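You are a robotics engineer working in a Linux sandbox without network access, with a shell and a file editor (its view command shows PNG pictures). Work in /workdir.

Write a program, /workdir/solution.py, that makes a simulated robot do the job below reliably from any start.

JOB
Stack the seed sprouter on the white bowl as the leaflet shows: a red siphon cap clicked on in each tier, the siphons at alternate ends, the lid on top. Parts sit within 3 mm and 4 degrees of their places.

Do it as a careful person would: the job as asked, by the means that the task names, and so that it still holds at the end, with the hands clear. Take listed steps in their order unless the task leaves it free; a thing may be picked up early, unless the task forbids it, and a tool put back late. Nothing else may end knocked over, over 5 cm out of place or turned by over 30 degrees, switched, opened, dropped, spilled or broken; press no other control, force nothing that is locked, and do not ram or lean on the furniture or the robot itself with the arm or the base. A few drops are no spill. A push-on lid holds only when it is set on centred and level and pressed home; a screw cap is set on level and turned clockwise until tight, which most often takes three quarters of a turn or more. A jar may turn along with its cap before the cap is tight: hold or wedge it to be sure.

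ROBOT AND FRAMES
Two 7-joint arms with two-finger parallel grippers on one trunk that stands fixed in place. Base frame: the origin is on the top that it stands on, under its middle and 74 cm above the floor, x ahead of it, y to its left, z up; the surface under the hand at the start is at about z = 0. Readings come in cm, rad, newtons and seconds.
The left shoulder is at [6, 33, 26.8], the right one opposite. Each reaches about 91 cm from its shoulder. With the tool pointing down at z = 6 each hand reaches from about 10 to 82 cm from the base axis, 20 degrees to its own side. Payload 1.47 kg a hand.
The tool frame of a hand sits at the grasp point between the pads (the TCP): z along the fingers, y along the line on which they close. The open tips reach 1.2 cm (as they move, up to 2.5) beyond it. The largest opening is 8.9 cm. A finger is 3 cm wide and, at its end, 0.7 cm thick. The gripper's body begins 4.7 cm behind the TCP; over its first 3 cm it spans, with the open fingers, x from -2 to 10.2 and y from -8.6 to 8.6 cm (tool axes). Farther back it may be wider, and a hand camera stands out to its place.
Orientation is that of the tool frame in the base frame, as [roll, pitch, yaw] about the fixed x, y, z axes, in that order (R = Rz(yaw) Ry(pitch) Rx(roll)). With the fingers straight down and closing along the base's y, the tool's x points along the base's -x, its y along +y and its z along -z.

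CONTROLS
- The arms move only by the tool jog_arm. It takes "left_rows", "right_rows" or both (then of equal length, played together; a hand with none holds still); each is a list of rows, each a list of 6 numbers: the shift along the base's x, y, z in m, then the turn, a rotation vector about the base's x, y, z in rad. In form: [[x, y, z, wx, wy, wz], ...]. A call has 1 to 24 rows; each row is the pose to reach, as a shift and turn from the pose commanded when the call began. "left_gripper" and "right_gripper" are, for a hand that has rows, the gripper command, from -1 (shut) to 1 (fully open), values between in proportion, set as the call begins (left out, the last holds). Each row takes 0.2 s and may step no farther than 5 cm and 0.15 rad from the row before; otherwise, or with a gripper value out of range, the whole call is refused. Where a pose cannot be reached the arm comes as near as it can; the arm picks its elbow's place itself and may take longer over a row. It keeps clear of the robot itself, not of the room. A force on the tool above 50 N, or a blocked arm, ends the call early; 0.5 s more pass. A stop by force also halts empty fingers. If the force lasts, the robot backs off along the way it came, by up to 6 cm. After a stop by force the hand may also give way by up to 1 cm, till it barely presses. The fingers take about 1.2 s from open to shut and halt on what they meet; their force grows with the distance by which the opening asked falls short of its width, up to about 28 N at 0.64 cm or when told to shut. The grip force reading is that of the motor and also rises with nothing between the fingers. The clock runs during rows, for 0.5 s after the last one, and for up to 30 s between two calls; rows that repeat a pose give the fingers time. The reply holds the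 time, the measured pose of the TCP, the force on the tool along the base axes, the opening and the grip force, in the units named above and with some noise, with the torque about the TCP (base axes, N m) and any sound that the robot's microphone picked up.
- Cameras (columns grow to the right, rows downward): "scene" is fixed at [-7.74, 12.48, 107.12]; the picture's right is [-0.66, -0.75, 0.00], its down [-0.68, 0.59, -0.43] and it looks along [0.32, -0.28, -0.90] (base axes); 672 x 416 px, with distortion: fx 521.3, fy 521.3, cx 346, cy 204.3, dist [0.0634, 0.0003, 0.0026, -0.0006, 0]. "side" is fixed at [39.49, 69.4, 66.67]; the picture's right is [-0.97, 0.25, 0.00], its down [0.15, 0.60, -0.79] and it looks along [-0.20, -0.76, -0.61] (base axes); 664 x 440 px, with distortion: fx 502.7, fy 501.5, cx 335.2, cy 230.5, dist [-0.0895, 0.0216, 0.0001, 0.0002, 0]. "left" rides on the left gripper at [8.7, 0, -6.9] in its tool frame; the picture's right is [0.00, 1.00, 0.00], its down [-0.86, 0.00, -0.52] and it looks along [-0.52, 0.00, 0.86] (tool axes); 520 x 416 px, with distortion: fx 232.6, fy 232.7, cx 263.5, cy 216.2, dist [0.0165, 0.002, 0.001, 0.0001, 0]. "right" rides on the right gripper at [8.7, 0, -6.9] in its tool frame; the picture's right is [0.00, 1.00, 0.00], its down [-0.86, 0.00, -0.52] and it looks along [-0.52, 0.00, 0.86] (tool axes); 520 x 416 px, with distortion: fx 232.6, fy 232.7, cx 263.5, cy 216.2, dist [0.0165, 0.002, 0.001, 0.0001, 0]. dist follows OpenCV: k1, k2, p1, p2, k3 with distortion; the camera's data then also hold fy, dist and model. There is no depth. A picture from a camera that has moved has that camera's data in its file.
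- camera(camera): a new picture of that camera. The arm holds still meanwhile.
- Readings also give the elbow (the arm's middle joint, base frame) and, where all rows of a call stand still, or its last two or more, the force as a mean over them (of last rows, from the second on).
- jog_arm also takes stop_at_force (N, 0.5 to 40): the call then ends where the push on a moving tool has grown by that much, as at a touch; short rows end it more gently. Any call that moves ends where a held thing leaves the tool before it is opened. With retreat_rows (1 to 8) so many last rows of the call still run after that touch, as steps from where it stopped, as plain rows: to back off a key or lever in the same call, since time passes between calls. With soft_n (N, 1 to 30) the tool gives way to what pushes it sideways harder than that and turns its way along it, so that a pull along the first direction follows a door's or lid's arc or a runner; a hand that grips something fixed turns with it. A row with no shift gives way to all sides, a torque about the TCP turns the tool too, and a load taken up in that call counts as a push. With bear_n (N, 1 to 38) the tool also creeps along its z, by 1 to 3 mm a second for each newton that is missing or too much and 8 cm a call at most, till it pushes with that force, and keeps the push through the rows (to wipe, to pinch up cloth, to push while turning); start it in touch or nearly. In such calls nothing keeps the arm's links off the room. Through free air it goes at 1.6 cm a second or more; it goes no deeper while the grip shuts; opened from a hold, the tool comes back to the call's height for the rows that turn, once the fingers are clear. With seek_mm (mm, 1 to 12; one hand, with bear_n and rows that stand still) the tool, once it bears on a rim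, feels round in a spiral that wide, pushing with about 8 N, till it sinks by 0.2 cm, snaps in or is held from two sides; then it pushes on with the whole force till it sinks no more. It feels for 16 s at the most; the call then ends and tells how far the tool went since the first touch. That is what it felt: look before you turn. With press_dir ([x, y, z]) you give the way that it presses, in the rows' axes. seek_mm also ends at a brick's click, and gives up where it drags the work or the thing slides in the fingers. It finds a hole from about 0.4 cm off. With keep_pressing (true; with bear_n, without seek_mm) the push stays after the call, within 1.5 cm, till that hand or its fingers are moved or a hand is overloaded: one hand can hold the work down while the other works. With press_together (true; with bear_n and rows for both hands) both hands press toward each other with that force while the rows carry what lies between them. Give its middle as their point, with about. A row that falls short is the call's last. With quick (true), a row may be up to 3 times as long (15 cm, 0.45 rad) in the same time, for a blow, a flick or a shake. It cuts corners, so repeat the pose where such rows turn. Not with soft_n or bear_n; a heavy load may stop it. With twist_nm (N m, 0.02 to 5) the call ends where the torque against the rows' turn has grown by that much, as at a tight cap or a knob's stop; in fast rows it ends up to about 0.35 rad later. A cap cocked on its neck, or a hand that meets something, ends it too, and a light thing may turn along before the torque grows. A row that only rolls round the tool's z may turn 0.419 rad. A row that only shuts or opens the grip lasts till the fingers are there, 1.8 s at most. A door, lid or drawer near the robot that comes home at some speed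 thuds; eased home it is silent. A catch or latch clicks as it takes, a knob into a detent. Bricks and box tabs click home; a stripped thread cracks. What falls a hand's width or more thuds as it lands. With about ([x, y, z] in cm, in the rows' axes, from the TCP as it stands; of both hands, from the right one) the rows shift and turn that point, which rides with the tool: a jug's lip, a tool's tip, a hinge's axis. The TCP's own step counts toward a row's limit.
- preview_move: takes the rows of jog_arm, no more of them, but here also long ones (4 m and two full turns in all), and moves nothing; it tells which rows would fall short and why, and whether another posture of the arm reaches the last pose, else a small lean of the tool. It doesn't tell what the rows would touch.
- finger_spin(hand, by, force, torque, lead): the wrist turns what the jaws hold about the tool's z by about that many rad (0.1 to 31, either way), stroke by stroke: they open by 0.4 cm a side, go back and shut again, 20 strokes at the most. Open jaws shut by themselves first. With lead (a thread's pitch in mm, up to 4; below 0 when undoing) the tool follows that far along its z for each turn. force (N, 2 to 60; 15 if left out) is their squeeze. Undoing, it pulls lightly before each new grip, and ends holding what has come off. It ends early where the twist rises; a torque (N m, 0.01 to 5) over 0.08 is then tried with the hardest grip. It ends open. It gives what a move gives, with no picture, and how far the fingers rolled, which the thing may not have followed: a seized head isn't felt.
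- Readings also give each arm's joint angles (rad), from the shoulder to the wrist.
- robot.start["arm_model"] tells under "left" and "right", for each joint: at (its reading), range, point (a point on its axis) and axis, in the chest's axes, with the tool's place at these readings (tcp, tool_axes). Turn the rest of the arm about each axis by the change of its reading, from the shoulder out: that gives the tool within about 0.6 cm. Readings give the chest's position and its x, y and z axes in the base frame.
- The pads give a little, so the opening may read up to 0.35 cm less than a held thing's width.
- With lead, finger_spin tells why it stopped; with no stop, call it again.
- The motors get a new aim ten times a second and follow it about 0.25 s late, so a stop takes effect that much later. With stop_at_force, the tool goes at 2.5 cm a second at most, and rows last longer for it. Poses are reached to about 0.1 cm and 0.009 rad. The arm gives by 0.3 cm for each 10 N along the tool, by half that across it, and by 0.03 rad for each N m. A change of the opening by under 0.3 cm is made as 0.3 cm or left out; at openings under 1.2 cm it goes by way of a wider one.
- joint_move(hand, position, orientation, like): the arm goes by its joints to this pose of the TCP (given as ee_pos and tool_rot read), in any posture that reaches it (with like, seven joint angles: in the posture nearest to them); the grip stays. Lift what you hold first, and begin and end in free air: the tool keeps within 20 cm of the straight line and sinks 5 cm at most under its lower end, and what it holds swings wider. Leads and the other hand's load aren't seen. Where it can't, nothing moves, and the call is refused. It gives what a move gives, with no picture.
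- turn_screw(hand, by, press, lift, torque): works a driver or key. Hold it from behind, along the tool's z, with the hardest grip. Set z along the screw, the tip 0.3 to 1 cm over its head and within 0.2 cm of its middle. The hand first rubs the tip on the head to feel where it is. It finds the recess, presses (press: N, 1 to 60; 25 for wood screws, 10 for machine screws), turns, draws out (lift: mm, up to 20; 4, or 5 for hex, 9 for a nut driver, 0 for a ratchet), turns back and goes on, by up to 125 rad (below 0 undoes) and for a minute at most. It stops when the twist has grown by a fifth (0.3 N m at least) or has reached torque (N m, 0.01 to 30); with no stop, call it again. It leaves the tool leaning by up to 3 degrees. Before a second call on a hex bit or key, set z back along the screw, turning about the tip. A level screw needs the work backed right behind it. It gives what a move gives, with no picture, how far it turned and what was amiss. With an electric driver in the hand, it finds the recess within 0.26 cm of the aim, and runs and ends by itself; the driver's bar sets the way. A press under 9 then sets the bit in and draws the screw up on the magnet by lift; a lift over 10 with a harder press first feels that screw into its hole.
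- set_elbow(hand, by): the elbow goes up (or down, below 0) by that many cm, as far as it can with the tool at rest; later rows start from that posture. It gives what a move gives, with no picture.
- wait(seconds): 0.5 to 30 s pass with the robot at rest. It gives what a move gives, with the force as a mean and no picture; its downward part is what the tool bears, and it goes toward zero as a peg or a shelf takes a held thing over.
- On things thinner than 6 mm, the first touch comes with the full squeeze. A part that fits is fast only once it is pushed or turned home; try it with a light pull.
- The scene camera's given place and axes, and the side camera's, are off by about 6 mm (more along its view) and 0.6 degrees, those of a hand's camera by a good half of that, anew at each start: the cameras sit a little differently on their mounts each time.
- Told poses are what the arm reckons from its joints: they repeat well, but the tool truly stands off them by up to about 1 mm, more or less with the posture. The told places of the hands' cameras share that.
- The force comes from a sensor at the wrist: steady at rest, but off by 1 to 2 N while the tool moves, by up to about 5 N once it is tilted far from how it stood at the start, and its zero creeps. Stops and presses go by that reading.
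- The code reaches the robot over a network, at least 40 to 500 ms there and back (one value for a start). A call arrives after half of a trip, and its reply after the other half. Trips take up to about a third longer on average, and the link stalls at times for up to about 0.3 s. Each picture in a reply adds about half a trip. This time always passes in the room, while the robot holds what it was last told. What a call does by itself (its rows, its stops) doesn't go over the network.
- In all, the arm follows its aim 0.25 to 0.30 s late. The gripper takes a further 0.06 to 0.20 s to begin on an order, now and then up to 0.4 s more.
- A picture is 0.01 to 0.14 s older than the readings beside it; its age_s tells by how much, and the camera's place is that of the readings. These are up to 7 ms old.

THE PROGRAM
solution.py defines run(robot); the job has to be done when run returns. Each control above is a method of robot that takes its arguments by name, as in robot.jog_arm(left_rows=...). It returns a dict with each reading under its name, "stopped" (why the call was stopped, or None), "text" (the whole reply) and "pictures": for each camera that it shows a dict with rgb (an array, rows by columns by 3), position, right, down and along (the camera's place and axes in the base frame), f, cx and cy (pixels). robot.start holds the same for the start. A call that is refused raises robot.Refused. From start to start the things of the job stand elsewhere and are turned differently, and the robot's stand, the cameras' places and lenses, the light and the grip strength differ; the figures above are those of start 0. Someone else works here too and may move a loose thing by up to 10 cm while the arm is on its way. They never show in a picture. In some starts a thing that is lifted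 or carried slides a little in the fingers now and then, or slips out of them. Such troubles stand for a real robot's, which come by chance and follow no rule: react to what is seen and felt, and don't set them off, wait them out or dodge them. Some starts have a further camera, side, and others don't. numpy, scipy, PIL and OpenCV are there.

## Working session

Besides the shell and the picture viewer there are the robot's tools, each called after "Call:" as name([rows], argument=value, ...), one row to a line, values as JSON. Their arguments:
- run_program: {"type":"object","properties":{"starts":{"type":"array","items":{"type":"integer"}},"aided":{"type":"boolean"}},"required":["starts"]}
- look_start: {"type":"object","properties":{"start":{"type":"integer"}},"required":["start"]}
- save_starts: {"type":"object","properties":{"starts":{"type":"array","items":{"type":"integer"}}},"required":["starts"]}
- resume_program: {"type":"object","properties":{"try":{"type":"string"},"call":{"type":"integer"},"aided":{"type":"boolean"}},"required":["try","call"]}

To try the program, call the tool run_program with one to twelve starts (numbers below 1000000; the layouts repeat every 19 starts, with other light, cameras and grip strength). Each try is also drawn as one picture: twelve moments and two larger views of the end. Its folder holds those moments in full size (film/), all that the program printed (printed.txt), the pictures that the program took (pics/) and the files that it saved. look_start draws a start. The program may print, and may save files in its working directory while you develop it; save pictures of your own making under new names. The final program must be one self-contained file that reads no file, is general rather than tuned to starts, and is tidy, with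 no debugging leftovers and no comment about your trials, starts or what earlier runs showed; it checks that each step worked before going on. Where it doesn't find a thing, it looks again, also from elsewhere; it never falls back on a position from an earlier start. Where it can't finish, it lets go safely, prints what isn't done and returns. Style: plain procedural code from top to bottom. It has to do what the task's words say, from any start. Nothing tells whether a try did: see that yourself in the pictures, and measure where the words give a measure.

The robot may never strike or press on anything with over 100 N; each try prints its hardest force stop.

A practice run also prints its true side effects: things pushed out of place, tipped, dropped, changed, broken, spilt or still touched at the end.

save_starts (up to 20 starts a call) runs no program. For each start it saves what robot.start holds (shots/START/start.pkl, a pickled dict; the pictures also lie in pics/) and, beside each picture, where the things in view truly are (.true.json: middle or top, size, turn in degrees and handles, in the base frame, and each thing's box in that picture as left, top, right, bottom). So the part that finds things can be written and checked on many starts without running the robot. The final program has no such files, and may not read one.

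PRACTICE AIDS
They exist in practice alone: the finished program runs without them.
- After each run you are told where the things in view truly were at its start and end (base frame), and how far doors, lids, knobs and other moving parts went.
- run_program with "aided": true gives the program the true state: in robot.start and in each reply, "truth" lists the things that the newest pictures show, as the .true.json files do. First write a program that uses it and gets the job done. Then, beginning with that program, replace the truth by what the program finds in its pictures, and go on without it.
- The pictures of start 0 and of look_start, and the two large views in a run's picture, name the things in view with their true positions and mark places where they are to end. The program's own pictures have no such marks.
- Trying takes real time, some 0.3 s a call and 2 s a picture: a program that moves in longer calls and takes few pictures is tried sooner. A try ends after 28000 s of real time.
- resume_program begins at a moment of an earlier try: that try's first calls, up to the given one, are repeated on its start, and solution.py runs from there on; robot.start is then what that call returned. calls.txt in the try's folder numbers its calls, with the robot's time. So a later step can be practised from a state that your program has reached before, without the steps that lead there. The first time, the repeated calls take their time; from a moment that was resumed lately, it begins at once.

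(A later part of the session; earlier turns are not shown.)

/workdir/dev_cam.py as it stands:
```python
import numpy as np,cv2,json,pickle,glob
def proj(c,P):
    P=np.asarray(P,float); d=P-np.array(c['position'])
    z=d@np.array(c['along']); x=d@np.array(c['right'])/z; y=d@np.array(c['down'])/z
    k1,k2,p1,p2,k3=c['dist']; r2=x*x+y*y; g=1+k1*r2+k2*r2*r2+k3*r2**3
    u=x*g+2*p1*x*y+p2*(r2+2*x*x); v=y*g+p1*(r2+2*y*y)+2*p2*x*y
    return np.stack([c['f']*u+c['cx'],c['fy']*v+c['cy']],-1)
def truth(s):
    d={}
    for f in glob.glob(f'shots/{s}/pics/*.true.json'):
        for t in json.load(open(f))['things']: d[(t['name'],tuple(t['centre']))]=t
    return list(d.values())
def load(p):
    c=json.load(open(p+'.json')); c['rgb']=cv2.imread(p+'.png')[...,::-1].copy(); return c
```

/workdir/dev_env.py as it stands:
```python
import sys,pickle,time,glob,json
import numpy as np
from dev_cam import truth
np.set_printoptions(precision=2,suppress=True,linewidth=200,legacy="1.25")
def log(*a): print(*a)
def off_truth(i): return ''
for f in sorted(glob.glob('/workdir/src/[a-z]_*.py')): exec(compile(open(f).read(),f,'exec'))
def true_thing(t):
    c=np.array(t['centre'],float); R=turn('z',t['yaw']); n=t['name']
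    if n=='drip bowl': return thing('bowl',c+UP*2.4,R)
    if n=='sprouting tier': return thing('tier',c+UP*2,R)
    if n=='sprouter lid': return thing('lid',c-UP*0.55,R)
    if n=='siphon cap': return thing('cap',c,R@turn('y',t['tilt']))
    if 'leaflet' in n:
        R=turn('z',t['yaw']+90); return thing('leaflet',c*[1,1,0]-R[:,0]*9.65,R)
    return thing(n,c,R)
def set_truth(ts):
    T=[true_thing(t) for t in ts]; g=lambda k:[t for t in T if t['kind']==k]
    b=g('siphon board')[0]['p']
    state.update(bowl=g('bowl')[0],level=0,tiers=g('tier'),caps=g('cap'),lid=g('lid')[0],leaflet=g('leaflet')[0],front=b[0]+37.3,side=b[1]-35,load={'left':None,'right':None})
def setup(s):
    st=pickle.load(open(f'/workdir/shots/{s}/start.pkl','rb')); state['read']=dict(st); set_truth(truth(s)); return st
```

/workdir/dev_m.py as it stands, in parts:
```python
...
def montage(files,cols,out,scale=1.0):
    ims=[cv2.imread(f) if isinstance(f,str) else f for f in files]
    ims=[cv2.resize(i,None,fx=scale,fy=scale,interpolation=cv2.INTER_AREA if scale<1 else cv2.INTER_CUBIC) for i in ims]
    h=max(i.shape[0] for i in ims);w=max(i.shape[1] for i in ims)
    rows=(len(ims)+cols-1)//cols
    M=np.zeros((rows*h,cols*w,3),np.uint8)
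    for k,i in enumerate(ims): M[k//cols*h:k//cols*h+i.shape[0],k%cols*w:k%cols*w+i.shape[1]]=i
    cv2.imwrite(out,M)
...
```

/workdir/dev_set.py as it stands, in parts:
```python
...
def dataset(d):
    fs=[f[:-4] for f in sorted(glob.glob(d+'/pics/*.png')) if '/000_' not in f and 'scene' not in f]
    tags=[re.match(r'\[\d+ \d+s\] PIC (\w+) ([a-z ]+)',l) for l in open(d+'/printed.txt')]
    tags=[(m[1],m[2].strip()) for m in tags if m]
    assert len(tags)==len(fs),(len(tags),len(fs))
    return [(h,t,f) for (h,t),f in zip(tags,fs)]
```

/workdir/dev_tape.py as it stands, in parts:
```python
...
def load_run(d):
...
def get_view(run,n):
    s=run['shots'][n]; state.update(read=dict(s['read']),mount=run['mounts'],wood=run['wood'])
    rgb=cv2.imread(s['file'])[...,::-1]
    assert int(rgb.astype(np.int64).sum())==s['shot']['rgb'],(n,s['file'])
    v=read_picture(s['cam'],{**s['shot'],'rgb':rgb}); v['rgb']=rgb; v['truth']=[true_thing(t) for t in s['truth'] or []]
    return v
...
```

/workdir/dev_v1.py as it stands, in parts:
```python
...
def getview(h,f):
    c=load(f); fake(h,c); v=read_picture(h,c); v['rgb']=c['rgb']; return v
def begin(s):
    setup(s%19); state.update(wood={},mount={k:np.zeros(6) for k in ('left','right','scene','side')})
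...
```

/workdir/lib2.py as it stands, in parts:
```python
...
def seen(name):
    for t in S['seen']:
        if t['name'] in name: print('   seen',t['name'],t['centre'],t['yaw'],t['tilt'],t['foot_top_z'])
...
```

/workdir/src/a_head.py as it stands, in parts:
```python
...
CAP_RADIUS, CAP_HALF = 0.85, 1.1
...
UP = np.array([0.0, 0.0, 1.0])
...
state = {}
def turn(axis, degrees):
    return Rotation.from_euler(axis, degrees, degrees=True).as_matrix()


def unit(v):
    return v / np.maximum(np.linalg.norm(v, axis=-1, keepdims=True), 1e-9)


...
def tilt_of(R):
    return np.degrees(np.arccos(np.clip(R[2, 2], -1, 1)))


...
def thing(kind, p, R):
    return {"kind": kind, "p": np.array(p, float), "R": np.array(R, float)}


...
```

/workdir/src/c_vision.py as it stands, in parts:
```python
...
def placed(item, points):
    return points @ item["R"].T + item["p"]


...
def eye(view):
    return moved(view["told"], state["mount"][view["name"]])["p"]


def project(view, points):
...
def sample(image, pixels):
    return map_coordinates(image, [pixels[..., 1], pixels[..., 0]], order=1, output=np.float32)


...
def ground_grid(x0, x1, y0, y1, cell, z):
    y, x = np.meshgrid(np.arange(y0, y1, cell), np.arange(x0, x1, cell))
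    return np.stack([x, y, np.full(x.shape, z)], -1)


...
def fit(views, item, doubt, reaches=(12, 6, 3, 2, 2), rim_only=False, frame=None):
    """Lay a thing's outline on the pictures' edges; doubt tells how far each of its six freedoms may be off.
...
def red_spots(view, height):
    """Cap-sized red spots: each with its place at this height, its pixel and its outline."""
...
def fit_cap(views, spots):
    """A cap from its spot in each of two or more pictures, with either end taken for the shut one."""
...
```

```bash
cd /workdir && ls runs && cat dev_set.py dev_m.py && sed -n 1,400p runs/014_start5/printed.txt | cut -c1-220 | tail -150
```

```text
002_start3
003_start3
004_start2
006_start2
007_start2
008_start1
009_start1
010_start1
011_start19
011_start21
011_start25
011_start27
011_start31
011_start34
012_start22
013_start5
014_start5
import re,glob
from dev_cam import load
def dataset(d):
    fs=[f[:-4] for f in sorted(glob.glob(d+'/pics/*.png')) if '/000_' not in f and 'scene' not in f]
    tags=[re.match(r'\[\d+ \d+s\] PIC (\w+) ([a-z ]+)',l) for l in open(d+'/printed.txt')]
    tags=[(m[1],m[2].strip()) for m in tags if m]
    assert len(tags)==len(fs),(len(tags),len(fs))
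    return [(h,t,f) for (h,t),f in zip(tags,fs)]
import cv2,numpy as np,sys
def montage(files,cols,out,scale=1.0):
    ims=[cv2.imread(f) if isinstance(f,str) else f for f in files]
    ims=[cv2.resize(i,None,fx=scale,fy=scale,interpolation=cv2.INTER_AREA if scale<1 else cv2.INTER_CUBIC) for i in ims]
    h=max(i.shape[0] for i in ims);w=max(i.shape[1] for i in ims)
    rows=(len(ims)+cols-1)//cols
    M=np.zeros((rows*h,cols*w,3),np.uint8)
    for k,i in enumerate(ims): M[k//cols*h:k//cols*h+i.shape[0],k%cols*w:k%cols*w+i.shape[1]]=i
    cv2.imwrite(out,M)
if __name__=='__main__':
    montage(sys.argv[4:],int(sys.argv[2]),sys.argv[1],float(sys.argv[3]))
[405 552s]    cap [ 22.19 -29.61   0.8 ] [ 0.84 -0.55  0.  ] found 0.92 0.07 ERR [ 0.09  0.09 -0.  ] yaw 0 tilt 90
[405 552s]    end 1 facing 0.41 ratio 0.71
[408 556s]    cap fits [(35, 0.65, 0.62, -0.33), (90, 0.9, 0.36, -0.66), (34, 0.65, 0.63, -0.39)]
[408 556s]    cap [ 22.2  -29.61   0.83] [ 0.83 -0.56  0.  ] found 0.9 0.05 ERR [0.1  0.09 0.03] yaw 0 tilt 90
[408 556s]    end 1 facing 0.41 ratio 0.74
[408 556s]    end 1 facing 0.48 ratio 0.72
[411 560s]    cap fits [(37, 0.56, 0.6, -0.02), (90, 0.92, 0.34, -0.65)]
[411 560s]    cap [ 22.18 -29.58   0.79] [ 0.83 -0.56  0.  ] found 0.92 0.04 ERR [ 0.08  0.12 -0.01] yaw 0 tilt 90
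[411 560s]    end 1 facing 0.41 ratio 0.7
[411 560s]    end 1 facing 0.48 ratio 0.73
[412 560s] REFUSED right [ 0.18 -1.11  0.41  3.03  0.25  1.25 -1.29] [-0.11 -1.06 -0.02  3.03  0.06  1.36 -2.76]
[418 568s] survey ('lid', array([ 42.4, -30.7,   1.8]), 0.97) ('tier', array([ 42. , -30.7,   4.9]), 0.61) ('tier', array([36.8,  6.1,  4.9]), 0.5) ('tier', array([  6. , -32.3,   4.9]), 0.41) ('tier', array([ 7.2, 32.5,
[422 573s]    stack [36.76  4.84 14.81] -72.52 shift [-1.39  5.39 -0.01] found 0.93 0.03 tilt 0.04 ERR [ 0.07  0.04 -0.19] yaw -1 tilt 0
[422 573s] STEP fit_siphon 3 level 3
[428 582s]    cap fits [(37, 0.69, 0.67, -0.64), (90, 0.86, 0.38, -0.73), (38, 0.64, 0.6, -0.51)]
[428 582s]    cap [ 22.17 -29.61   0.79] [ 0.83 -0.55  0.  ] found 0.86 0.07 ERR [ 0.07  0.09 -0.01] yaw 0 tilt 90
[428 582s]    end 1 facing 0.41 ratio 0.85
[431 585s]    cap fits [(35, 0.64, 0.61, -0.57), (90, 0.88, 0.41, -0.73), (36, 0.62, 0.62, -0.54)]
[431 585s]    cap [ 22.18 -29.61   0.84] [ 0.83 -0.56  0.  ] found 0.88 0.05 ERR [0.08 0.09 0.04] yaw 0 tilt 90
[431 585s]    end 1 facing 0.41 ratio 0.86
[431 585s]    end 1 facing 0.49 ratio 0.74
[434 590s]    cap fits [(39, 0.53, 0.68, -0.34), (90, 0.93, 0.33, -0.69)]
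[434 590s]    cap [ 22.16 -29.57   0.79] [ 0.83 -0.56  0.  ] found 0.93 0.04 ERR [ 0.06  0.13 -0.01] yaw 0 tilt 90
[434 590s]    end 1 facing 0.41 ratio 0.84
[434 590s]    end 1 facing 0.49 ratio 0.74
[435 590s] REFUSED right [ 0.18 -1.11  0.41  3.03  0.25  1.25 -1.29] [-0.11 -1.06 -0.02  3.03  0.06  1.36 -2.76]
[441 597s] survey ('lid', array([ 42.4, -30.7,   1.8]), 0.97) ('tier', array([ 42. , -30.7,   4.9]), 0.63) ('tier', array([36.8,  5.7,  4.9]), 0.5) ('tier', array([  6. , -32.3,   4.9]), 0.41) ('tier', array([ 7.2, 32.5,
[445 602s]    stack [36.76  4.83 14.82] -72.48 shift [-1.41  5.39  0.01] found 0.93 0.03 tilt 0.04 ERR [ 0.06  0.03 -0.18] yaw -0 tilt 0
[445 602s] STEP fit_siphon 4 level 3
[451 612s]    cap fits [(21, 0.56, 0.54, 0.01), (90, 0.91, 0.37, -0.67), (35, 0.74, 0.57, -0.67)]
[451 612s]    cap [ 22.19 -29.59   0.77] [ 0.84 -0.54  0.  ] found 0.91 0.07 ERR [ 0.09  0.11 -0.03] yaw 0 tilt 90
[451 612s]    end 1 facing 0.42 ratio 0.74
[454 615s]    cap fits [(33, 0.65, 0.64, -0.56), (90, 0.88, 0.38, -0.66), (33, 0.65, 0.63, -0.57)]
[454 615s]    cap [ 22.19 -29.59   0.78] [ 0.83 -0.56  0.  ] found 0.88 0.05 ERR [ 0.09  0.11 -0.02] yaw 0 tilt 90
[454 615s]    end 1 facing 0.41 ratio 0.76
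[454 615s]    end 1 facing 0.48 ratio 0.75
[457 620s]    cap fits [(46, 0.55, 0.71, -0.08), (90, 0.94, 0.31, -0.67)]
[457 620s]    cap [ 22.18 -29.58   0.77] [ 0.83 -0.55  0.  ] found 0.94 0.04 ERR [ 0.08  0.12 -0.03] yaw 0 tilt 90
[457 620s]    end 1 facing 0.41 ratio 0.75
[457 620s]    end 1 facing 0.48 ratio 0.75
[458 620s] REFUSED right [ 0.18 -1.11  0.41  3.03  0.25  1.25 -1.29] [-0.11 -1.06 -0.02  3.03  0.06  1.36 -2.76]
[464 627s] survey ('lid', array([ 42.4, -30.7,   1.8]), 0.97) ('tier', array([ 42. , -30.7,   4.9]), 0.63) ('tier', array([36.8,  6.1,  4.9]), 0.5) ('tier', array([  6. , -32.3,   4.9]), 0.4) ('tier', array([ 7.2, 32.9, 
[468 632s]    stack [36.77  4.84 14.81] -72.51 shift [-1.38  5.4  -0.02] found 0.93 0.03 tilt 0.07 ERR [ 0.07  0.04 -0.19] yaw -1 tilt 0
[468 632s] STEP fit_siphon 5 level 3
[474 641s]    cap fits [(21, 0.49, 0.64, 0.05), (90, 0.93, 0.33, -0.65), (35, 0.65, 0.67, -0.37)]
[474 641s]    cap [ 22.2  -29.6    0.79] [ 0.84 -0.55  0.  ] found 0.93 0.07 ERR [ 0.1   0.1  -0.01] yaw 0 tilt 90
[474 641s]    end 1 facing 0.41 ratio 0.83
[477 644s]    cap fits [(32, 0.69, 0.65, -0.43), (90, 0.9, 0.37, -0.66), (33, 0.66, 0.67, -0.44)]
[477 644s]    cap [ 22.21 -29.6    0.81] [ 0.83 -0.56  0.  ] found 0.9 0.05 ERR [0.11 0.1  0.01] yaw 0 tilt 90
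[477 644s]    end 1 facing 0.41 ratio 0.84
[477 644s]    end 1 facing 0.49 ratio 0.71
[480 649s]    cap fits [(37, 0.6, 0.64, -0.01), (90, 0.93, 0.33, -0.64)]
[480 649s]    cap [ 22.18 -29.58   0.78] [ 0.83 -0.56  0.  ] found 0.93 0.04 ERR [ 0.08  0.12 -0.02] yaw 0 tilt 90
[480 649s]    end 1 facing 0.41 ratio 0.84
[480 649s]    end 1 facing 0.49 ratio 0.74
[481 649s] REFUSED right [ 0.18 -1.11  0.41  3.03  0.25  1.25 -1.29] [-0.11 -1.06 -0.02  3.03  0.06  1.36 -2.76]
[487 656s] survey ('lid', array([ 42.4, -30.7,   1.8]), 0.97) ('tier', array([ 42. , -30.7,   4.9]), 0.62) ('tier', array([36.8,  6.1,  4.9]), 0.5) ('tier', array([  6.4, -32.3,   4.9]), 0.41) ('tier', array([ 7.2, 32.5,
[491 662s]    stack [36.78  4.86 14.8 ] -72.51 shift [-1.4   5.42 -0.  ] found 0.93 0.03 tilt 0.06 ERR [ 0.08  0.06 -0.2 ] yaw -1 tilt 0
[491 662s] STEP fit_siphon 6 level 3
[497 671s]    cap fits [(22, 0.56, 0.42, 0.03), (90, 0.86, 0.35, -0.62)]
[497 671s]    cap [ 22.18 -29.62   0.73] [ 0.84 -0.54  0.  ] found 0.86 0.07 ERR [ 0.08  0.08 -0.07] yaw 0 tilt 90
[497 671s]    end 1 facing 0.42 ratio 0.82
[500 674s]    cap fits [(34, 0.65, 0.65, -0.48), (90, 0.88, 0.44, -0.66), (33, 0.63, 0.64, -0.51)]
[500 674s]    cap [ 22.2  -29.61   0.81] [ 0.83 -0.56  0.  ] found 0.88 0.05 ERR [0.1  0.09 0.01] yaw 0 tilt 90
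[500 674s]    end 1 facing 0.41 ratio 0.87
[500 674s]    end 1 facing 0.48 ratio 0.71
[503 679s]    cap fits [(42, 0.56, 0.72, -0.03), (90, 0.91, 0.36, -0.7)]
[503 679s]    cap [ 22.17 -29.57   0.8 ] [ 0.83 -0.56  0.  ] found 0.91 0.04 ERR [0.07 0.13 0.  ] yaw 0 tilt 90
[503 679s]    end 1 facing 0.41 ratio 0.86
[503 679s]    end 1 facing 0.49 ratio 0.72
[504 679s] REFUSED right [ 0.19 -1.11  0.41  3.03  0.24  1.25 -1.29] [-0.11 -1.06 -0.02  3.03  0.06  1.36 -2.76]
[510 686s] survey ('lid', array([ 42.4, -30.7,   1.8]), 0.97) ('tier', array([ 42. , -30.7,   4.9]), 0.62) ('tier', array([36.8,  5.7,  4.9]), 0.51) ('tier', array([  6. , -32.3,   4.9]), 0.41) ('tier', array([ 7.2, 32.5
[514 691s]    stack [36.76  4.83 14.83] -72.52 shift [-1.42  5.37  0.02] found 0.93 0.03 tilt 0.03 ERR [ 0.06  0.03 -0.17] yaw -1 tilt 0
[514 691s] STEP fit_siphon 7 level 3
[520 700s]    cap fits [(0, 0.36, 0.81, -0.0), (90, 0.92, 0.33, -0.61)]
[520 700s]    cap [ 22.2  -29.59   0.75] [ 0.84 -0.54  0.  ] found 0.92 0.07 ERR [ 0.1   0.11 -0.05] yaw 0 tilt 90
[520 700s]    end 1 facing 0.41 ratio 0.85
[523 703s]    cap fits [(36, 0.69, 0.59, -0.45), (90, 0.91, 0.34, -0.64), (37, 0.69, 0.59, -0.42)]
[523 703s]    cap [ 22.19 -29.59   0.77] [ 0.83 -0.55  0.  ] found 0.91 0.05 ERR [ 0.09  0.11 -0.03] yaw 0 tilt 90
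[523 703s]    end 1 facing 0.41 ratio 0.86
[523 703s]    end 1 facing 0.48 ratio 0.71
[526 708s]    cap fits [(42, 0.58, 0.69, -0.05), (90, 0.94, 0.3, -0.63)]
[526 708s]    cap [ 22.19 -29.58   0.77] [ 0.84 -0.55  0.  ] found 0.94 0.04 ERR [ 0.09  0.12 -0.03] yaw 0 tilt 90
[526 708s]    end 1 facing 0.41 ratio 0.86
[526 708s]    end 1 facing 0.48 ratio 0.7
[527 708s] REFUSED right [ 0.19 -1.11  0.41  3.04  0.25  1.24 -1.29] [-0.11 -1.06 -0.02  3.03  0.06  1.36 -2.76]
[533 715s] survey ('lid', array([ 42.4, -30.7,   1.8]), 0.97) ('tier', array([ 42. , -30.7,   4.9]), 0.62) ('tier', array([36.8,  5.7,  4.9]), 0.51) ('tier', array([  6. , -32.3,   4.9]), 0.41) ('tier', array([ 7.2, 32.9
[537 720s]    stack [36.75  4.84 14.82] -72.53 shift [-1.41  5.4  -0.  ] found 0.93 0.03 tilt 0.03 ERR [ 0.05  0.03 -0.18] yaw -1 tilt 0
[537 720s] STEP fit_siphon 8 level 3
[543 729s]    cap fits [(21, 0.53, 0.53, -0.09), (90, 0.9, 0.31, -0.65)]
[543 729s]    cap [ 22.17 -29.6    0.76] [ 0.84 -0.55  0.  ] found 0.9 0.06 ERR [ 0.07  0.1  -0.04] yaw 0 tilt 90
[543 729s]    end 1 facing 0.41 ratio 0.81
[546 732s]    cap fits [(37, 0.66, 0.69, -0.6), (90, 0.93, 0.33, -0.65), (37, 0.65, 0.68, -0.58)]
[546 732s]    cap [ 22.18 -29.6    0.79] [ 0.83 -0.56  0.  ] found 0.93 0.05 ERR [ 0.08  0.1  -0.01] yaw 0 tilt 90
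[546 732s]    end 1 facing 0.41 ratio 0.82
[546 732s]    end 1 facing 0.49 ratio 0.73
[549 737s]    cap fits [(46, 0.58, 0.68, -0.38), (90, 0.93, 0.3, -0.67)]
[549 737s]    cap [ 22.17 -29.58   0.77] [ 0.83 -0.55  0.  ] found 0.93 0.04 ERR [ 0.07  0.12 -0.03] yaw 0 tilt 90
[549 737s]    end 1 facing 0.41 ratio 0.82
[549 737s]    end 1 facing 0.49 ratio 0.75
[550 737s] REFUSED right [ 0.19 -1.11  0.41  3.04  0.25  1.24 -1.29] [-0.11 -1.06 -0.02  3.03  0.06  1.36 -2.76]
[556 744s] survey ('lid', array([ 42.4, -30.7,   1.8]), 0.97) ('tier', array([ 42. , -30.7,   4.9]), 0.63) ('tier', array([36.8,  5.7,  4.9]), 0.51) ('tier', array([  6. , -32.3,   4.9]), 0.41) ('tier', array([ 7.2, 32.5
[560 749s]    stack [36.75  4.85 14.83] -72.5 shift [-1.41  5.41  0.  ] found 0.93 0.03 tilt 0.03 ERR [ 0.05  0.05 -0.17] yaw -1 tilt 0
[560 749s] STEP fit_siphon 9 level 3
[566 759s]    cap fits [(31, 0.61, 0.65, -0.29), (90, 0.91, 0.37, -0.69)]
[566 759s]    cap [ 22.19 -29.6    0.79] [ 0.83 -0.55  0.  ] found 0.91 0.07 ERR [ 0.09  0.1  -0.01] yaw 0 tilt 90
[566 759s]    end 1 facing 0.41 ratio 0.85
[569 762s]    cap fits [(35, 0.67, 0.67, -0.52), (90, 0.88, 0.38, -0.7), (38, 0.64, 0.64, -0.42)]
[569 762s]    cap [ 22.19 -29.6    0.81] [ 0.83 -0.56  0.  ] found 0.88 0.05 ERR [0.09 0.1  0.01] yaw 0 tilt 90
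[569 762s]    end 1 facing 0.41 ratio 0.89
[569 762s]    end 1 facing 0.49 ratio 0.73
[572 767s]    cap fits [(44, 0.53, 0.75, -0.36), (90, 0.92, 0.31, -0.7)]
[572 767s]    cap [ 22.17 -29.57   0.79] [ 0.83 -0.55  0.  ] found 0.92 0.04 ERR [ 0.07  0.13 -0.01] yaw 0 tilt 90
[572 767s]    end 1 facing 0.41 ratio 0.84
[572 767s]    end 1 facing 0.49 ratio 0.74
[573 767s] REFUSED right [ 0.19 -1.11  0.41  3.03  0.24  1.24 -1.29] [-0.11 -1.06 -0.02  3.03  0.06  1.36 -2.76]
[579 774s] survey ('lid', array([ 42.4, -30.7,   1.8]), 0.97) ('tier', array([ 42. , -30.7,   4.9]), 0.61) ('tier', array([36.8,  6.1,  4.9]), 0.5) ('tier', array([  6. , -32.3,   4.9]), 0.41) ('tier', array([ 7.2, 32.5,
[583 779s]    stack [36.76  4.85 14.82] -72.5 shift [-1.39  5.4  -0.  ] found 0.93 0.03 tilt 0.08 ERR [ 0.06  0.05 -0.18] yaw -1 tilt 0
[583 779s] STEP fit_siphon 10 level 3
[589 788s]    cap fits [(35, 0.73, 0.62, -0.32), (90, 0.86, 0.37, -0.55), (34, 0.73, 0.61, -0.34)]
[589 788s]    cap [ 22.18 -29.62   0.72] [ 0.84 -0.55  0.  ] found 0.86 0.07 ERR [ 0.08  0.08 -0.08] yaw 0 tilt 90
[589 788s]    end 1 facing 0.41 ratio 0.85
[592 791s]    cap fits [(35, 0.72, 0.6, -0.37), (90, 0.85, 0.41, -0.59), (34, 0.69, 0.58, -0.39)]
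[592 791s]    cap [ 22.19 -29.61   0.78] [ 0.83 -0.56  0.  ] found 0.85 0.05 ERR [ 0.09  0.09 -0.02] yaw 0 tilt 90
[592 791s]    end 1 facing 0.41 ratio 0.85
[592 791s]    end 1 facing 0.49 ratio 0.73
[595 796s]    cap fits [(38, 0.55, 0.68, -0.09), (90, 0.9, 0.34, -0.64)]
[595 796s]    cap [ 22.18 -29.59   0.76] [ 0.83 -0.56  0.  ] found 0.9 0.04 ERR [ 0.08  0.11 -0.04] yaw 0 tilt 90
[595 796s]    end 1 facing 0.41 ratio 0.84
[595 796s]    end 1 facing 0.49 ratio 0.73
[596 796s] REFUSED right [ 0.18 -1.11  0.41  3.04  0.25  1.25 -1.29] [-0.11 -1.06 -0.02  3.03  0.06  1.36 -2.76]
[602 803s] survey ('lid', array([ 42.4, -30.7,   1.8]), 0.97) ('tier', array([ 42. , -30.7,   4.9]), 0.63) ('tier', array([36.8,  5.7,  4.9]), 0.51) ('tier', array([  6. , -32.3,   4.9]), 0.41) ('tier', array([ 7.2, 32.9
[606 808s]    stack [36.77  4.85 14.82] -72.51 shift [-1.39  5.4  -0.01] found 0.93 0.03 tilt 0.08 ERR [ 0.07  0.05 -0.18] yaw -1 tilt 0
[606 808s] STEP fit_siphon 11 level 3
[612 817s]    cap fits [(25, 0.53, 0.64, 0.77), (90, 0.89, 0.38, -0.63)]
[612 817s]    cap [ 22.18 -29.61   0.71] [ 0.83 -0.56  0.  ] found 0.89 0.07 ERR [ 0.08  0.09 -0.09] yaw 0 tilt 90
[612 817s]    end 1 facing 0.41 ratio 0.88
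[615 821s]    cap fits [(37, 0.64, 0.65, -0.5), (90, 0.9, 0.4, -0.7), (35, 0.65, 0.64, -0.46)]
[615 821s]    cap [ 22.18 -29.59   0.77] [ 0.83 -0.56  0.  ] found 0.9 0.05 ERR [ 0.08  0.11 -0.03] yaw 0 tilt 90
[615 821s]    end 1 facing 0.41 ratio 0.86
[615 821s]    end 1 facing 0.49 ratio 0.7
[618 826s]    cap fits [(41, 0.57, 0.71, -0.3), (90, 0.94, 0.31, -0.71)]
[618 826s]    cap [ 22.18 -29.58   0.77] [ 0.83 -0.56  0.  ] found 0.94 0.04 ERR [ 0.08  0.12 -0.03] yaw 0 tilt 90
[618 826s]    end 1 facing 0.41 ratio 0.86
[618 826s]    end 1 facing 0.49 ratio 0.7
[619 826s] REFUSED right [ 0.19 -1.11  0.41  3.04  0.25  1.25 -1.29] [-0.11 -1.06 -0.02  3.03  0.06  1.36 -2.76]
[625 832s] survey ('lid', array([ 42.4, -30.7,   1.8]), 0.97) ('tier', array([ 42. , -30.7,   4.9]), 0.62) ('tier', array([36.8,  6.1,  4.9]), 0.5) ('tier', array([  6. , -32.3,   4.9]), 0.41) ('tier', array([ 7.2, 32.5,
[629 838s]    stack [36.74  4.84 14.82] -72.53 shift [-1.43  5.38 -0.  ] found 0.93 0.03 tilt 0.05 ERR [ 0.04  0.03 -0.18] yaw -1 tilt 0
Not done: the cap of tier 3, the lid.
cpu 36.7
```

```bash
cd /workdir && cat dev_v3.py dev_cam.py | head -120; python - <<'E'
import json,glob
for s in (2,4,5,12):
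    t=json.load(open(glob.glob(f'/workdir/shots/{s}/pics/*scene*.true.json')[0]))
    for x in (t if isinstance(t,list) else t.get('things',t)):
        if 'cap' in x['name']: print(s,x)
E
```

```text
from dev_v1 import *
ims=[]
for s in (21,25,27,31,34):
    begin(s); D=dataset(f'runs/011_start{s}'); state['mount']=pickle.load(open(f'runs/011_start{s}/mount.pkl','rb'))
    if s==31: state['mount']['right']=np.array([0,0,-0.2,0,0,0.])
    V=[getview(h,f) if t.startswith(('cap','surv')) else None for h,t,f in D]
    for i,(h,t,f) in enumerate(D):
        if t=='cap a':
            vs=[V[i-1],V[i],V[i+1]]; c=eye(vs[0]); tr=min(state['caps'],key=lambda t:np.linalg.norm((t['p']-c)[:2]))
            sp=[min(red_spots(v,1.5),key=lambda q:np.linalg.norm(q['p']-tr['p'])) for v in vs]
            t0=time.time(); cap=fit_cap(vs[::2],sp[::2]); 
            print(s,cap['p'],cap['p']-tr['p'],cap['R'][:,2],round(tilt_of(cap['R'])),round(tilt_of(tr['R'])),round(cap['found'],2),round(cap['spread'],3),[round(q['area'],1) for q in sp],round(time.time()-t0,2))
            print([round(hole_votes(v,cap),1) for v in vs])
            for v,e in zip(vs[::2],cap['edges']):
                px=project(v,cap['p']); x0,y0=(px-24).astype(int)
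                im=cv2.resize(v['rgb'][y0:y0+48,x0:x0+48,::-1],None,fx=4,fy=4,interpolation=cv2.INTER_CUBIC)
                H=cv2.convexHull(((project(v,placed(cap,corners('cap')))-[x0,y0]+0.5)*4-0.5).astype(np.float32))
                cv2.polylines(im,[(H*16).astype(np.int32)],True,(255,255,0),1,cv2.LINE_AA,4)
                for q in e[1]: cv2.circle(im,tuple(((q-[x0,y0]+0.5)*4-0.5).round().astype(int)),1,(0,255,255),-1)
                ims.append(im)
montage(ims,8,'v/a.png',1)
import numpy as np,cv2,json,pickle,glob
def proj(c,P):
    P=np.asarray(P,float); d=P-np.array(c['position'])
    z=d@np.array(c['along']); x=d@np.array(c['right'])/z; y=d@np.array(c['down'])/z
    k1,k2,p1,p2,k3=c['dist']; r2=x*x+y*y; g=1+k1*r2+k2*r2*r2+k3*r2**3
    u=x*g+2*p1*x*y+p2*(r2+2*x*x); v=y*g+p1*(r2+2*y*y)+2*p2*x*y
    return np.stack([c['f']*u+c['cx'],c['fy']*v+c['cy']],-1)
def truth(s):
    d={}
    for f in glob.glob(f'shots/{s}/pics/*.true.json'):
        for t in json.load(open(f))['things']: d[(t['name'],tuple(t['centre']))]=t
    return list(d.values())
def load(p):
    c=json.load(open(p+'.json')); c['rgb']=cv2.imread(p+'.png')[...,::-1].copy(); return c
2 {'name': 'siphon cap', 'centre': [29.3, -24.1, 1.8], 'size': [1.7, 1.7, 2.2], 'yaw': 12.0, 'tilt': 90, 'foot_top_z': [0.9, 2.6], 'box': [413, 270, 423, 283]}
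2 {'name': 'siphon cap', 'centre': [28.1, -32.3, 1.8], 'size': [1.7, 1.7, 2.2], 'yaw': -153.0, 'tilt': 90, 'foot_top_z': [0.9, 2.6], 'box': [452, 291, 462, 304]}
2 {'name': 'siphon cap', 'centre': [22.8, -35.8, 1.1], 'size': [1.7, 1.7, 2.2], 'yaw': -156.0, 'tilt': 180, 'foot_top_z': [0.0, 2.2], 'box': [461, 327, 472, 337]}
4 {'name': 'siphon cap', 'centre': [27.6, -9.3, 1.8], 'size': [1.7, 1.7, 2.2], 'yaw': -87.0, 'tilt': 90, 'foot_top_z': [0.9, 2.6], 'box': [421, 222, 434, 232]}
4 {'name': 'siphon cap', 'centre': [29.5, -17.8, 1.8], 'size': [1.7, 1.7, 2.2], 'yaw': -26.0, 'tilt': 90, 'foot_top_z': [0.9, 2.6], 'box': [464, 212, 477, 225]}
4 {'name': 'siphon cap', 'centre': [23.1, -21.6, 1.1], 'size': [1.7, 1.7, 2.2], 'yaw': -171.0, 'tilt': 180, 'foot_top_z': [0.0, 2.2], 'box': [485, 247, 496, 256]}
5 {'name': 'siphon cap', 'centre': [27.7, -13.4, 2.0], 'size': [1.7, 1.7, 2.2], 'yaw': -90.0, 'tilt': 0, 'foot_top_z': [0.9, 3.1], 'box': [402, 254, 410, 264]}
5 {'name': 'siphon cap', 'centre': [30.8, -20.3, 1.8], 'size': [1.7, 1.7, 2.2], 'yaw': 79.0, 'tilt': 90, 'foot_top_z': [0.9, 2.6], 'box': [434, 255, 446, 265]}
5 {'name': 'siphon cap', 'centre': [22.1, -29.7, 0.8], 'size': [1.7, 1.7, 2.2], 'yaw': 57.0, 'tilt': 90, 'foot_top_z': [-0.2, 1.9], 'box': [458, 308, 471, 320]}
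12 {'name': 'siphon cap', 'centre': [22.7, -18.4, 2.0], 'size': [1.7, 1.7, 2.2], 'yaw': -90.0, 'tilt': 0, 'foot_top_z': [0.9, 3.1], 'box': [424, 215, 434, 225]}
12 {'name': 'siphon cap', 'centre': [22.7, -24.4, 2.0], 'size': [1.7, 1.7, 2.2], 'yaw': -90.0, 'tilt': 0, 'foot_top_z': [0.9, 3.1], 'box': [454, 219, 465, 230]}
12 {'name': 'siphon cap', 'centre': [19.0, -27.5, 1.2], 'size': [1.7, 1.7, 2.2], 'yaw': -170.0, 'tilt': 121, 'foot_top_z': [-0.3, 2.7], 'box': [467, 238, 479, 252]}
```

```bash
cd /workdir && cat dev_v1.py | head -40; cat > dev_h1.py <<'E'
from dev_tape import *
from dev_m import montage
import sys
def caps_in_run(run):
    out=[]
    for n in sorted(run['shots']):
        s=run['shots'][n]
        if not s['truth']: continue
        v=get_view(run,n)
        for t in s['truth']:
            if t['name']!='siphon cap' or t['centre'][2]>2.5: continue
            c=np.array(t['centre']); d=np.linalg.norm(c-eye(v))
            if d>26: continue
            R=turn('z',t['yaw']-90)@turn('y',t['tilt'])
            cap=thing('cap',c,R)
            px=project(v,c)
            if not (30<px[0]<490 and 30<px[1]<386) or sample(v['free'],px[None])[0]<1: continue
            f=fit([v],cap,(0.3,0.3,0.05,0.002,0.002,0.03),(6,4,2,2),frame=(c,np.eye(3)))
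            if f['found']<0.7: continue
            out.append((n,v,f))
    return out
if __name__=='__main__':
    data=[]
    for r in sys.argv[1:]:
        run=load_run(r); seen=set()
        for n,v,f in caps_in_run(run):
            for end in (-1,1):
                m=placed(f,UP*end*CAP_HALF); facing=unit(eye(v)-m)@f['R'][:,2]*end
                key=(tuple(np.round(f['p'])),tuple(np.round(eye(v)/2)))
                if facing>0.33 and key not in seen:
                    seen.add(key)
                    g=ground_grid(-1.2,1.21,-1.2,1.21,0.05,end*CAP_HALF)
                    up=unit((eye(v)-m)@f['R']*[1,1,0]+1e-6); Rr=np.c_[up,np.cross(UP,up),UP]
                    px=project(v,placed(f,g@Rr.T))
                    rect=np.stack([sample(v['rgb'][...,k].astype(np.float32),px) for k in range(3)],-1)
                    p0=project(v,f['p']).astype(int)
                    data.append(dict(run=r,n=n,facing=facing,end=end,rect=rect,bright=sample(v['bright'],px),crop=v['rgb'][p0[1]-24:p0[1]+24,p0[0]-24:p0[0]+24],tilt=tilt_of(f['R']),p=f['p']))
    pickle.dump(data,open('v/holes.pkl','wb')); print(len(data))
E
python dev_h1.py 013 014
```

```text
from dev_env import *
from dev_set import *
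from dev_m import montage
def fake(h,c):
    Rc=Rotation.from_matrix(np.c_[c['right'],c['down'],c['along']]).as_matrix()
    A=np.c_[[0,1,0],[-0.857,0,-0.5152],[-0.5152,0,0.857]]
    R=Rc@A.T; p=np.array(c['position'])-R@CAMERA_PLACE
    state['read'].update({h+'_ee_pos':p,h+'_tool_rot':Rotation.from_matrix(R).as_euler('xyz'),h+'_finger_gap':8.9,other(h)+'_finger_gap':8.9,h+'_joint angles':LOOKOUT,other(h)+'_joint angles':PARKED})
def getview(h,f):
    c=load(f); fake(h,c); v=read_picture(h,c); v['rgb']=c['rgb']; return v
def begin(s):
    setup(s%19); state.update(wood={},mount={k:np.zeros(6) for k in ('left','right','scene','side')})
def draw(v,items,edges=()):
    im=(v['rgb'][...,::-1]*(0.5+0.5*v['free'][...,None])*1.3).clip(0,255).astype(np.uint8).copy()
    for it in items:
        px=project(v,placed(it,corners(it['kind'])[:(28 if it['kind'] not in('cap','leaflet') else None)]))
        cv2.polylines(im,[(cv2.convexHull(px.astype(np.float32))*16).astype(np.int32)],True,(255,0,255),1,cv2.LINE_AA,4)
    for e in edges:
        for q in e[1]: im[int(round(q[1])),int(round(q[0]))]=(0,255,255)
    return im
def d(t): return '%s %s y%.1f t%.1f'%(t['kind'],t['p'],yaw_of(t['R']),tilt_of(t['R']))+''.join(' %s=%.2f'%(k,t[k]) for k in('score','found','spread') if k in t)
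if __name__=='__main__':
  ims=[]
  for s in (19,21,25,27,31,34):
    begin(s); D=dataset(f'runs/011_start{s}'); t0=time.time()
    V=[getview(h,f) for h,t,f in D[:2]]
    print('START',s,state['wood'],'side',state['side'],d(state['leaflet']))
    leaf=find_leaflet(V); print(find_table_ends(V)); V=[hide(v,[leaf]) for v in V]
    box=(10,58,state['side']+8,52)
    F=find_trays(V,'tier',4.9,box,4)+find_trays(V,'bowl',4.8,box,2)+find_trays(V,'lid',1.8,box,2)
    for f in F: print('  ',d(f))
    print('  ',[(sp['p'],round(sp['area'],1)) for sp in red_spots(V[0],1.5)],time.time()-t0)
    ims+=[draw(v,[f for f in F if f['score']>0.4]) for v in V]
  montage(ims,4,'v/a.png',0.85)
25
```

```bash
cd /workdir && cat > dev_h2.py <<'E'
from dev_v1 import *
data=pickle.load(open('v/holes.pkl','rb'))
data=[d_ for d_ in data if not d_['run'].startswith('011')]
for s in (21,25,27,31,34):
    begin(s); D=dataset(f'runs/011_start{s}'); state['mount']=pickle.load(open(f'runs/011_start{s}/mount.pkl','rb'))
    if s==31: state['mount']['right']=np.array([0,0,-0.2,0,0,0.])
    V=[getview(h,f) if t.startswith(('cap','surv')) else None for h,t,f in D]
    for i,(h,t,f) in enumerate(D):
        if t=='cap a':
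            vs=[V[i-1],V[i],V[i+1]]; c=eye(vs[0]); tr=min(state['caps'],key=lambda t:np.linalg.norm((t['p']-c)[:2]))
            sp=[min(red_spots(v,1.5),key=lambda q:np.linalg.norm(q['p']-tr['p'])) for v in vs]
            f=fit_cap(vs,sp)
            for v in vs:
              for end in (-1,1):
                m=placed(f,UP*end*CAP_HALF); facing=unit(eye(v)-m)@f['R'][:,2]*end
                if facing>0.33:
                    g=ground_grid(-1.2,1.21,-1.2,1.21,0.05,end*CAP_HALF)
                    up=unit((eye(v)-m)@f['R']*[1,1,0]+1e-6); Rr=np.c_[up,np.cross(UP,up),UP]
                    px=project(v,placed(f,g@Rr.T))
                    rect=np.stack([sample(v['rgb'][...,k].astype(np.float32),px) for k in range(3)],-1)
                    p0=project(v,f['p']).astype(int)
                    data.append(dict(run='011_%d'%s,n=i,facing=facing,end=end,rect=rect,bright=sample(v['bright'],px),crop=v['rgb'][p0[1]-24:p0[1]+24,p0[0]-24:p0[0]+24],tilt=tilt_of(f['R']),p=f['p']))
pickle.dump(data,open('v/holes.pkl','wb')); print(len(data))
ims=[]
for k,d_ in enumerate(data):
    a=cv2.resize(d_['crop'][8:-8,8:-8,::-1],(98,98),interpolation=cv2.INTER_CUBIC); b=cv2.resize(d_['rect'][...,::-1].astype(np.uint8),(98,98))
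    im=np.clip(np.hstack([a,b])*1.3,0,255).astype(np.uint8).copy()
    cv2.putText(im,'%d f%.2f t%d'%(k,d_['facing'],d_['tilt']),(2,10),0,0.38,(255,255,0),1); ims.append(im)
montage(ims,7,'v/a.png',1)
E
python dev_h2.py | tail -1
```

```text
44
```

View /workdir/v/a.png

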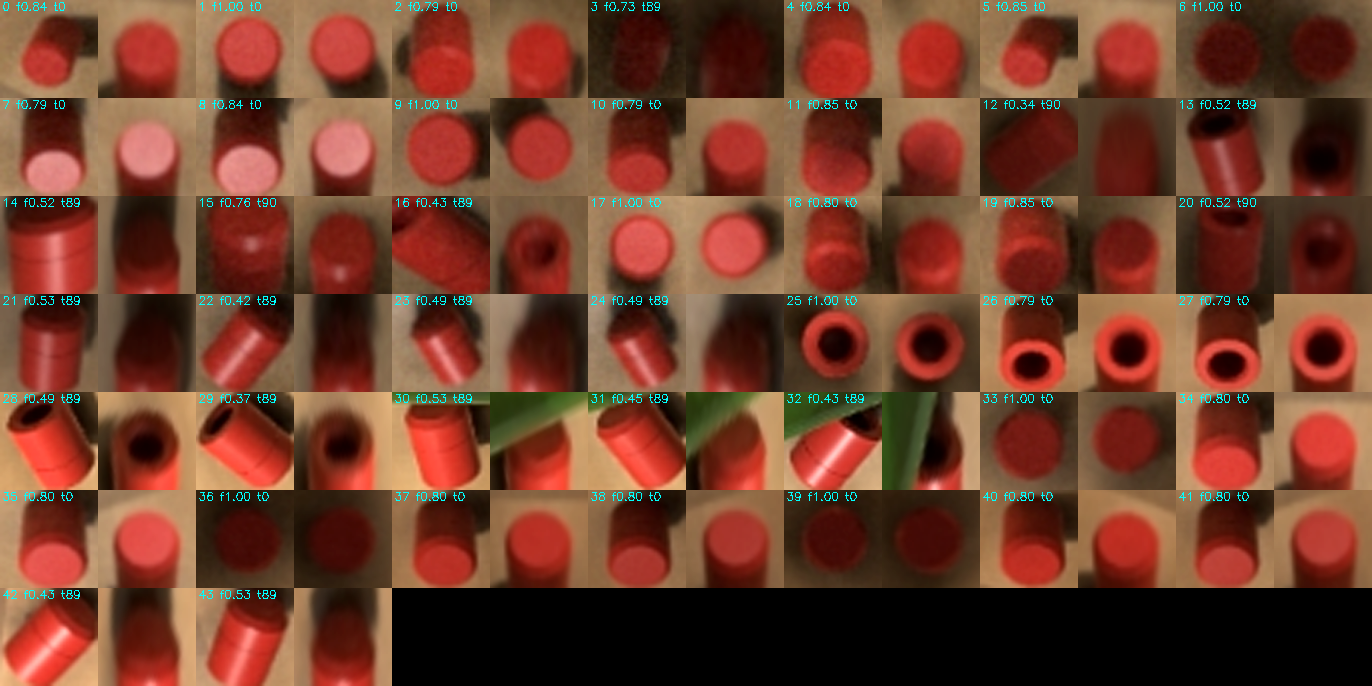

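```bash
cd /workdir && cat > dev_h3.py <<'E'
import pickle,numpy as np
from scipy.ndimage import map_coordinates
data=pickle.load(open('v/holes.pkl','rb'))
op={13,16,20,25,26,27,28,29,32}
def S(im,x,y): return map_coordinates(im,[(np.asarray(x)+1.2)/0.05,(np.asarray(y)+1.2)/0.05],order=1)
a=np.linspace(0,2*np.pi,16,endpoint=False)
for k,d in sorted(enumerate(data),key=lambda kd:(kd[0] in op,kd[1]['facing'])):
    B=d['bright']
    c=S(B,0.15*np.cos(a),0.15*np.sin(a)).mean()
    ring=S(B,0.64*np.cos(a),0.64*np.sin(a))
    lr=[max(S(B,np.zeros(5),s*np.linspace(0.5,0.7,5))) for s in (-1,1)]
    print(k,'OPEN' if k in op else '    ','f%.2f'%d['facing'],'c %.0f'%c,'med %.2f'%(c/np.median(ring)),'p25 %.2f'%(c/np.percentile(ring,25)),'lr mean %.2f min %.2f'%(c/np.mean(lr),c/min(lr)))
E
python dev_h3.py
```

```text
12      f0.34 c 69 med 1.07 p25 1.10 lr mean 1.01 min 1.04
22      f0.42 c 39 med 0.89 p25 1.21 lr mean 0.69 min 0.73
42      f0.43 c 72 med 0.92 p25 1.29 lr mean 0.82 min 1.10
31      f0.45 c 82 med 0.92 p25 1.13 lr mean 0.76 min 1.13
23      f0.49 c 47 med 0.81 p25 1.14 lr mean 0.70 min 1.07
24      f0.49 c 43 med 0.81 p25 1.10 lr mean 0.67 min 1.04
14      f0.52 c 48 med 0.97 p25 1.27 lr mean 0.83 min 1.05
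30      f0.53 c 82 med 0.97 p25 1.18 lr mean 0.79 min 1.01
43      f0.53 c 62 med 0.87 p25 1.31 lr mean 0.76 min 0.78
21      f0.53 c 35 med 0.81 p25 1.08 lr mean 0.71 min 0.80
3      f0.73 c 45 med 1.03 p25 1.18 lr mean 0.99 min 1.05
15      f0.76 c 94 med 1.04 p25 1.10 lr mean 1.01 min 1.02
7      f0.79 c 175 med 1.11 p25 1.13 lr mean 1.00 min 1.00
2      f0.79 c 142 med 1.10 p25 1.15 lr mean 1.01 min 1.01
10      f0.79 c 139 med 1.06 p25 1.15 lr mean 1.01 min 1.03
40      f0.80 c 147 med 1.06 p25 1.11 lr mean 1.00 min 1.00
35      f0.80 c 177 med 1.07 p25 1.14 lr mean 1.00 min 1.02
34      f0.80 c 174 med 1.08 p25 1.17 lr mean 1.00 min 1.03
37      f0.80 c 143 med 1.07 p25 1.12 lr mean 1.01 min 1.02
38      f0.80 c 131 med 1.08 p25 1.22 lr mean 1.01 min 1.02
41      f0.80 c 145 med 1.10 p25 1.22 lr mean 1.01 min 1.03
18      f0.80 c 106 med 1.03 p25 1.24 lr mean 0.99 min 1.19
4      f0.84 c 142 med 1.08 p25 1.12 lr mean 1.00 min 1.06
0      f0.84 c 146 med 1.07 p25 1.14 lr mean 1.02 min 1.04
8      f0.84 c 173 med 1.11 p25 1.14 lr mean 0.99 min 1.01
11      f0.85 c 117 med 0.92 p25 1.16 lr mean 0.89 min 0.95
5      f0.85 c 146 med 1.07 p25 1.13 lr mean 1.02 min 1.04
19      f0.85 c 83 med 0.90 p25 1.06 lr mean 0.84 min 0.97
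6      f1.00 c 53 med 0.95 p25 0.99 lr mean 0.92 min 1.00
1      f1.00 c 158 med 1.08 p25 1.19 lr mean 1.00 min 1.02
17      f1.00 c 169 med 1.09 p25 1.17 lr mean 0.99 min 1.02
9      f1.00 c 139 med 1.08 p25 1.17 lr mean 1.00 min 1.00
36      f1.00 c 53 med 1.02 p25 1.05 lr mean 0.91 min 0.99
33      f1.00 c 89 med 1.04 p25 1.09 lr mean 0.94 min 0.99
39      f1.00 c 53 med 0.98 p25 1.01 lr mean 0.95 min 0.97
29 OPEN f0.37 c 30 med 0.35 p25 0.38 lr mean 0.30 min 0.36
16 OPEN f0.43 c 70 med 0.77 p25 0.79 lr mean 0.70 min 0.71
32 OPEN f0.43 c 22 med 0.48 p25 0.60 lr mean 0.34 min 0.53
28 OPEN f0.49 c 24 med 0.30 p25 0.32 lr mean 0.28 min 0.31
13 OPEN f0.52 c 16 med 0.57 p25 0.71 lr mean 0.41 min 0.51
20 OPEN f0.52 c 41 med 0.67 p25 0.70 lr mean 0.64 min 0.66
26 OPEN f0.79 c 36 med 0.22 p25 0.24 lr mean 0.21 min 0.21
27 OPEN f0.79 c 33 med 0.20 p25 0.22 lr mean 0.20 min 0.20
25 OPEN f1.00 c 18 med 0.15 p25 0.18 lr mean 0.14 min 0.16
```

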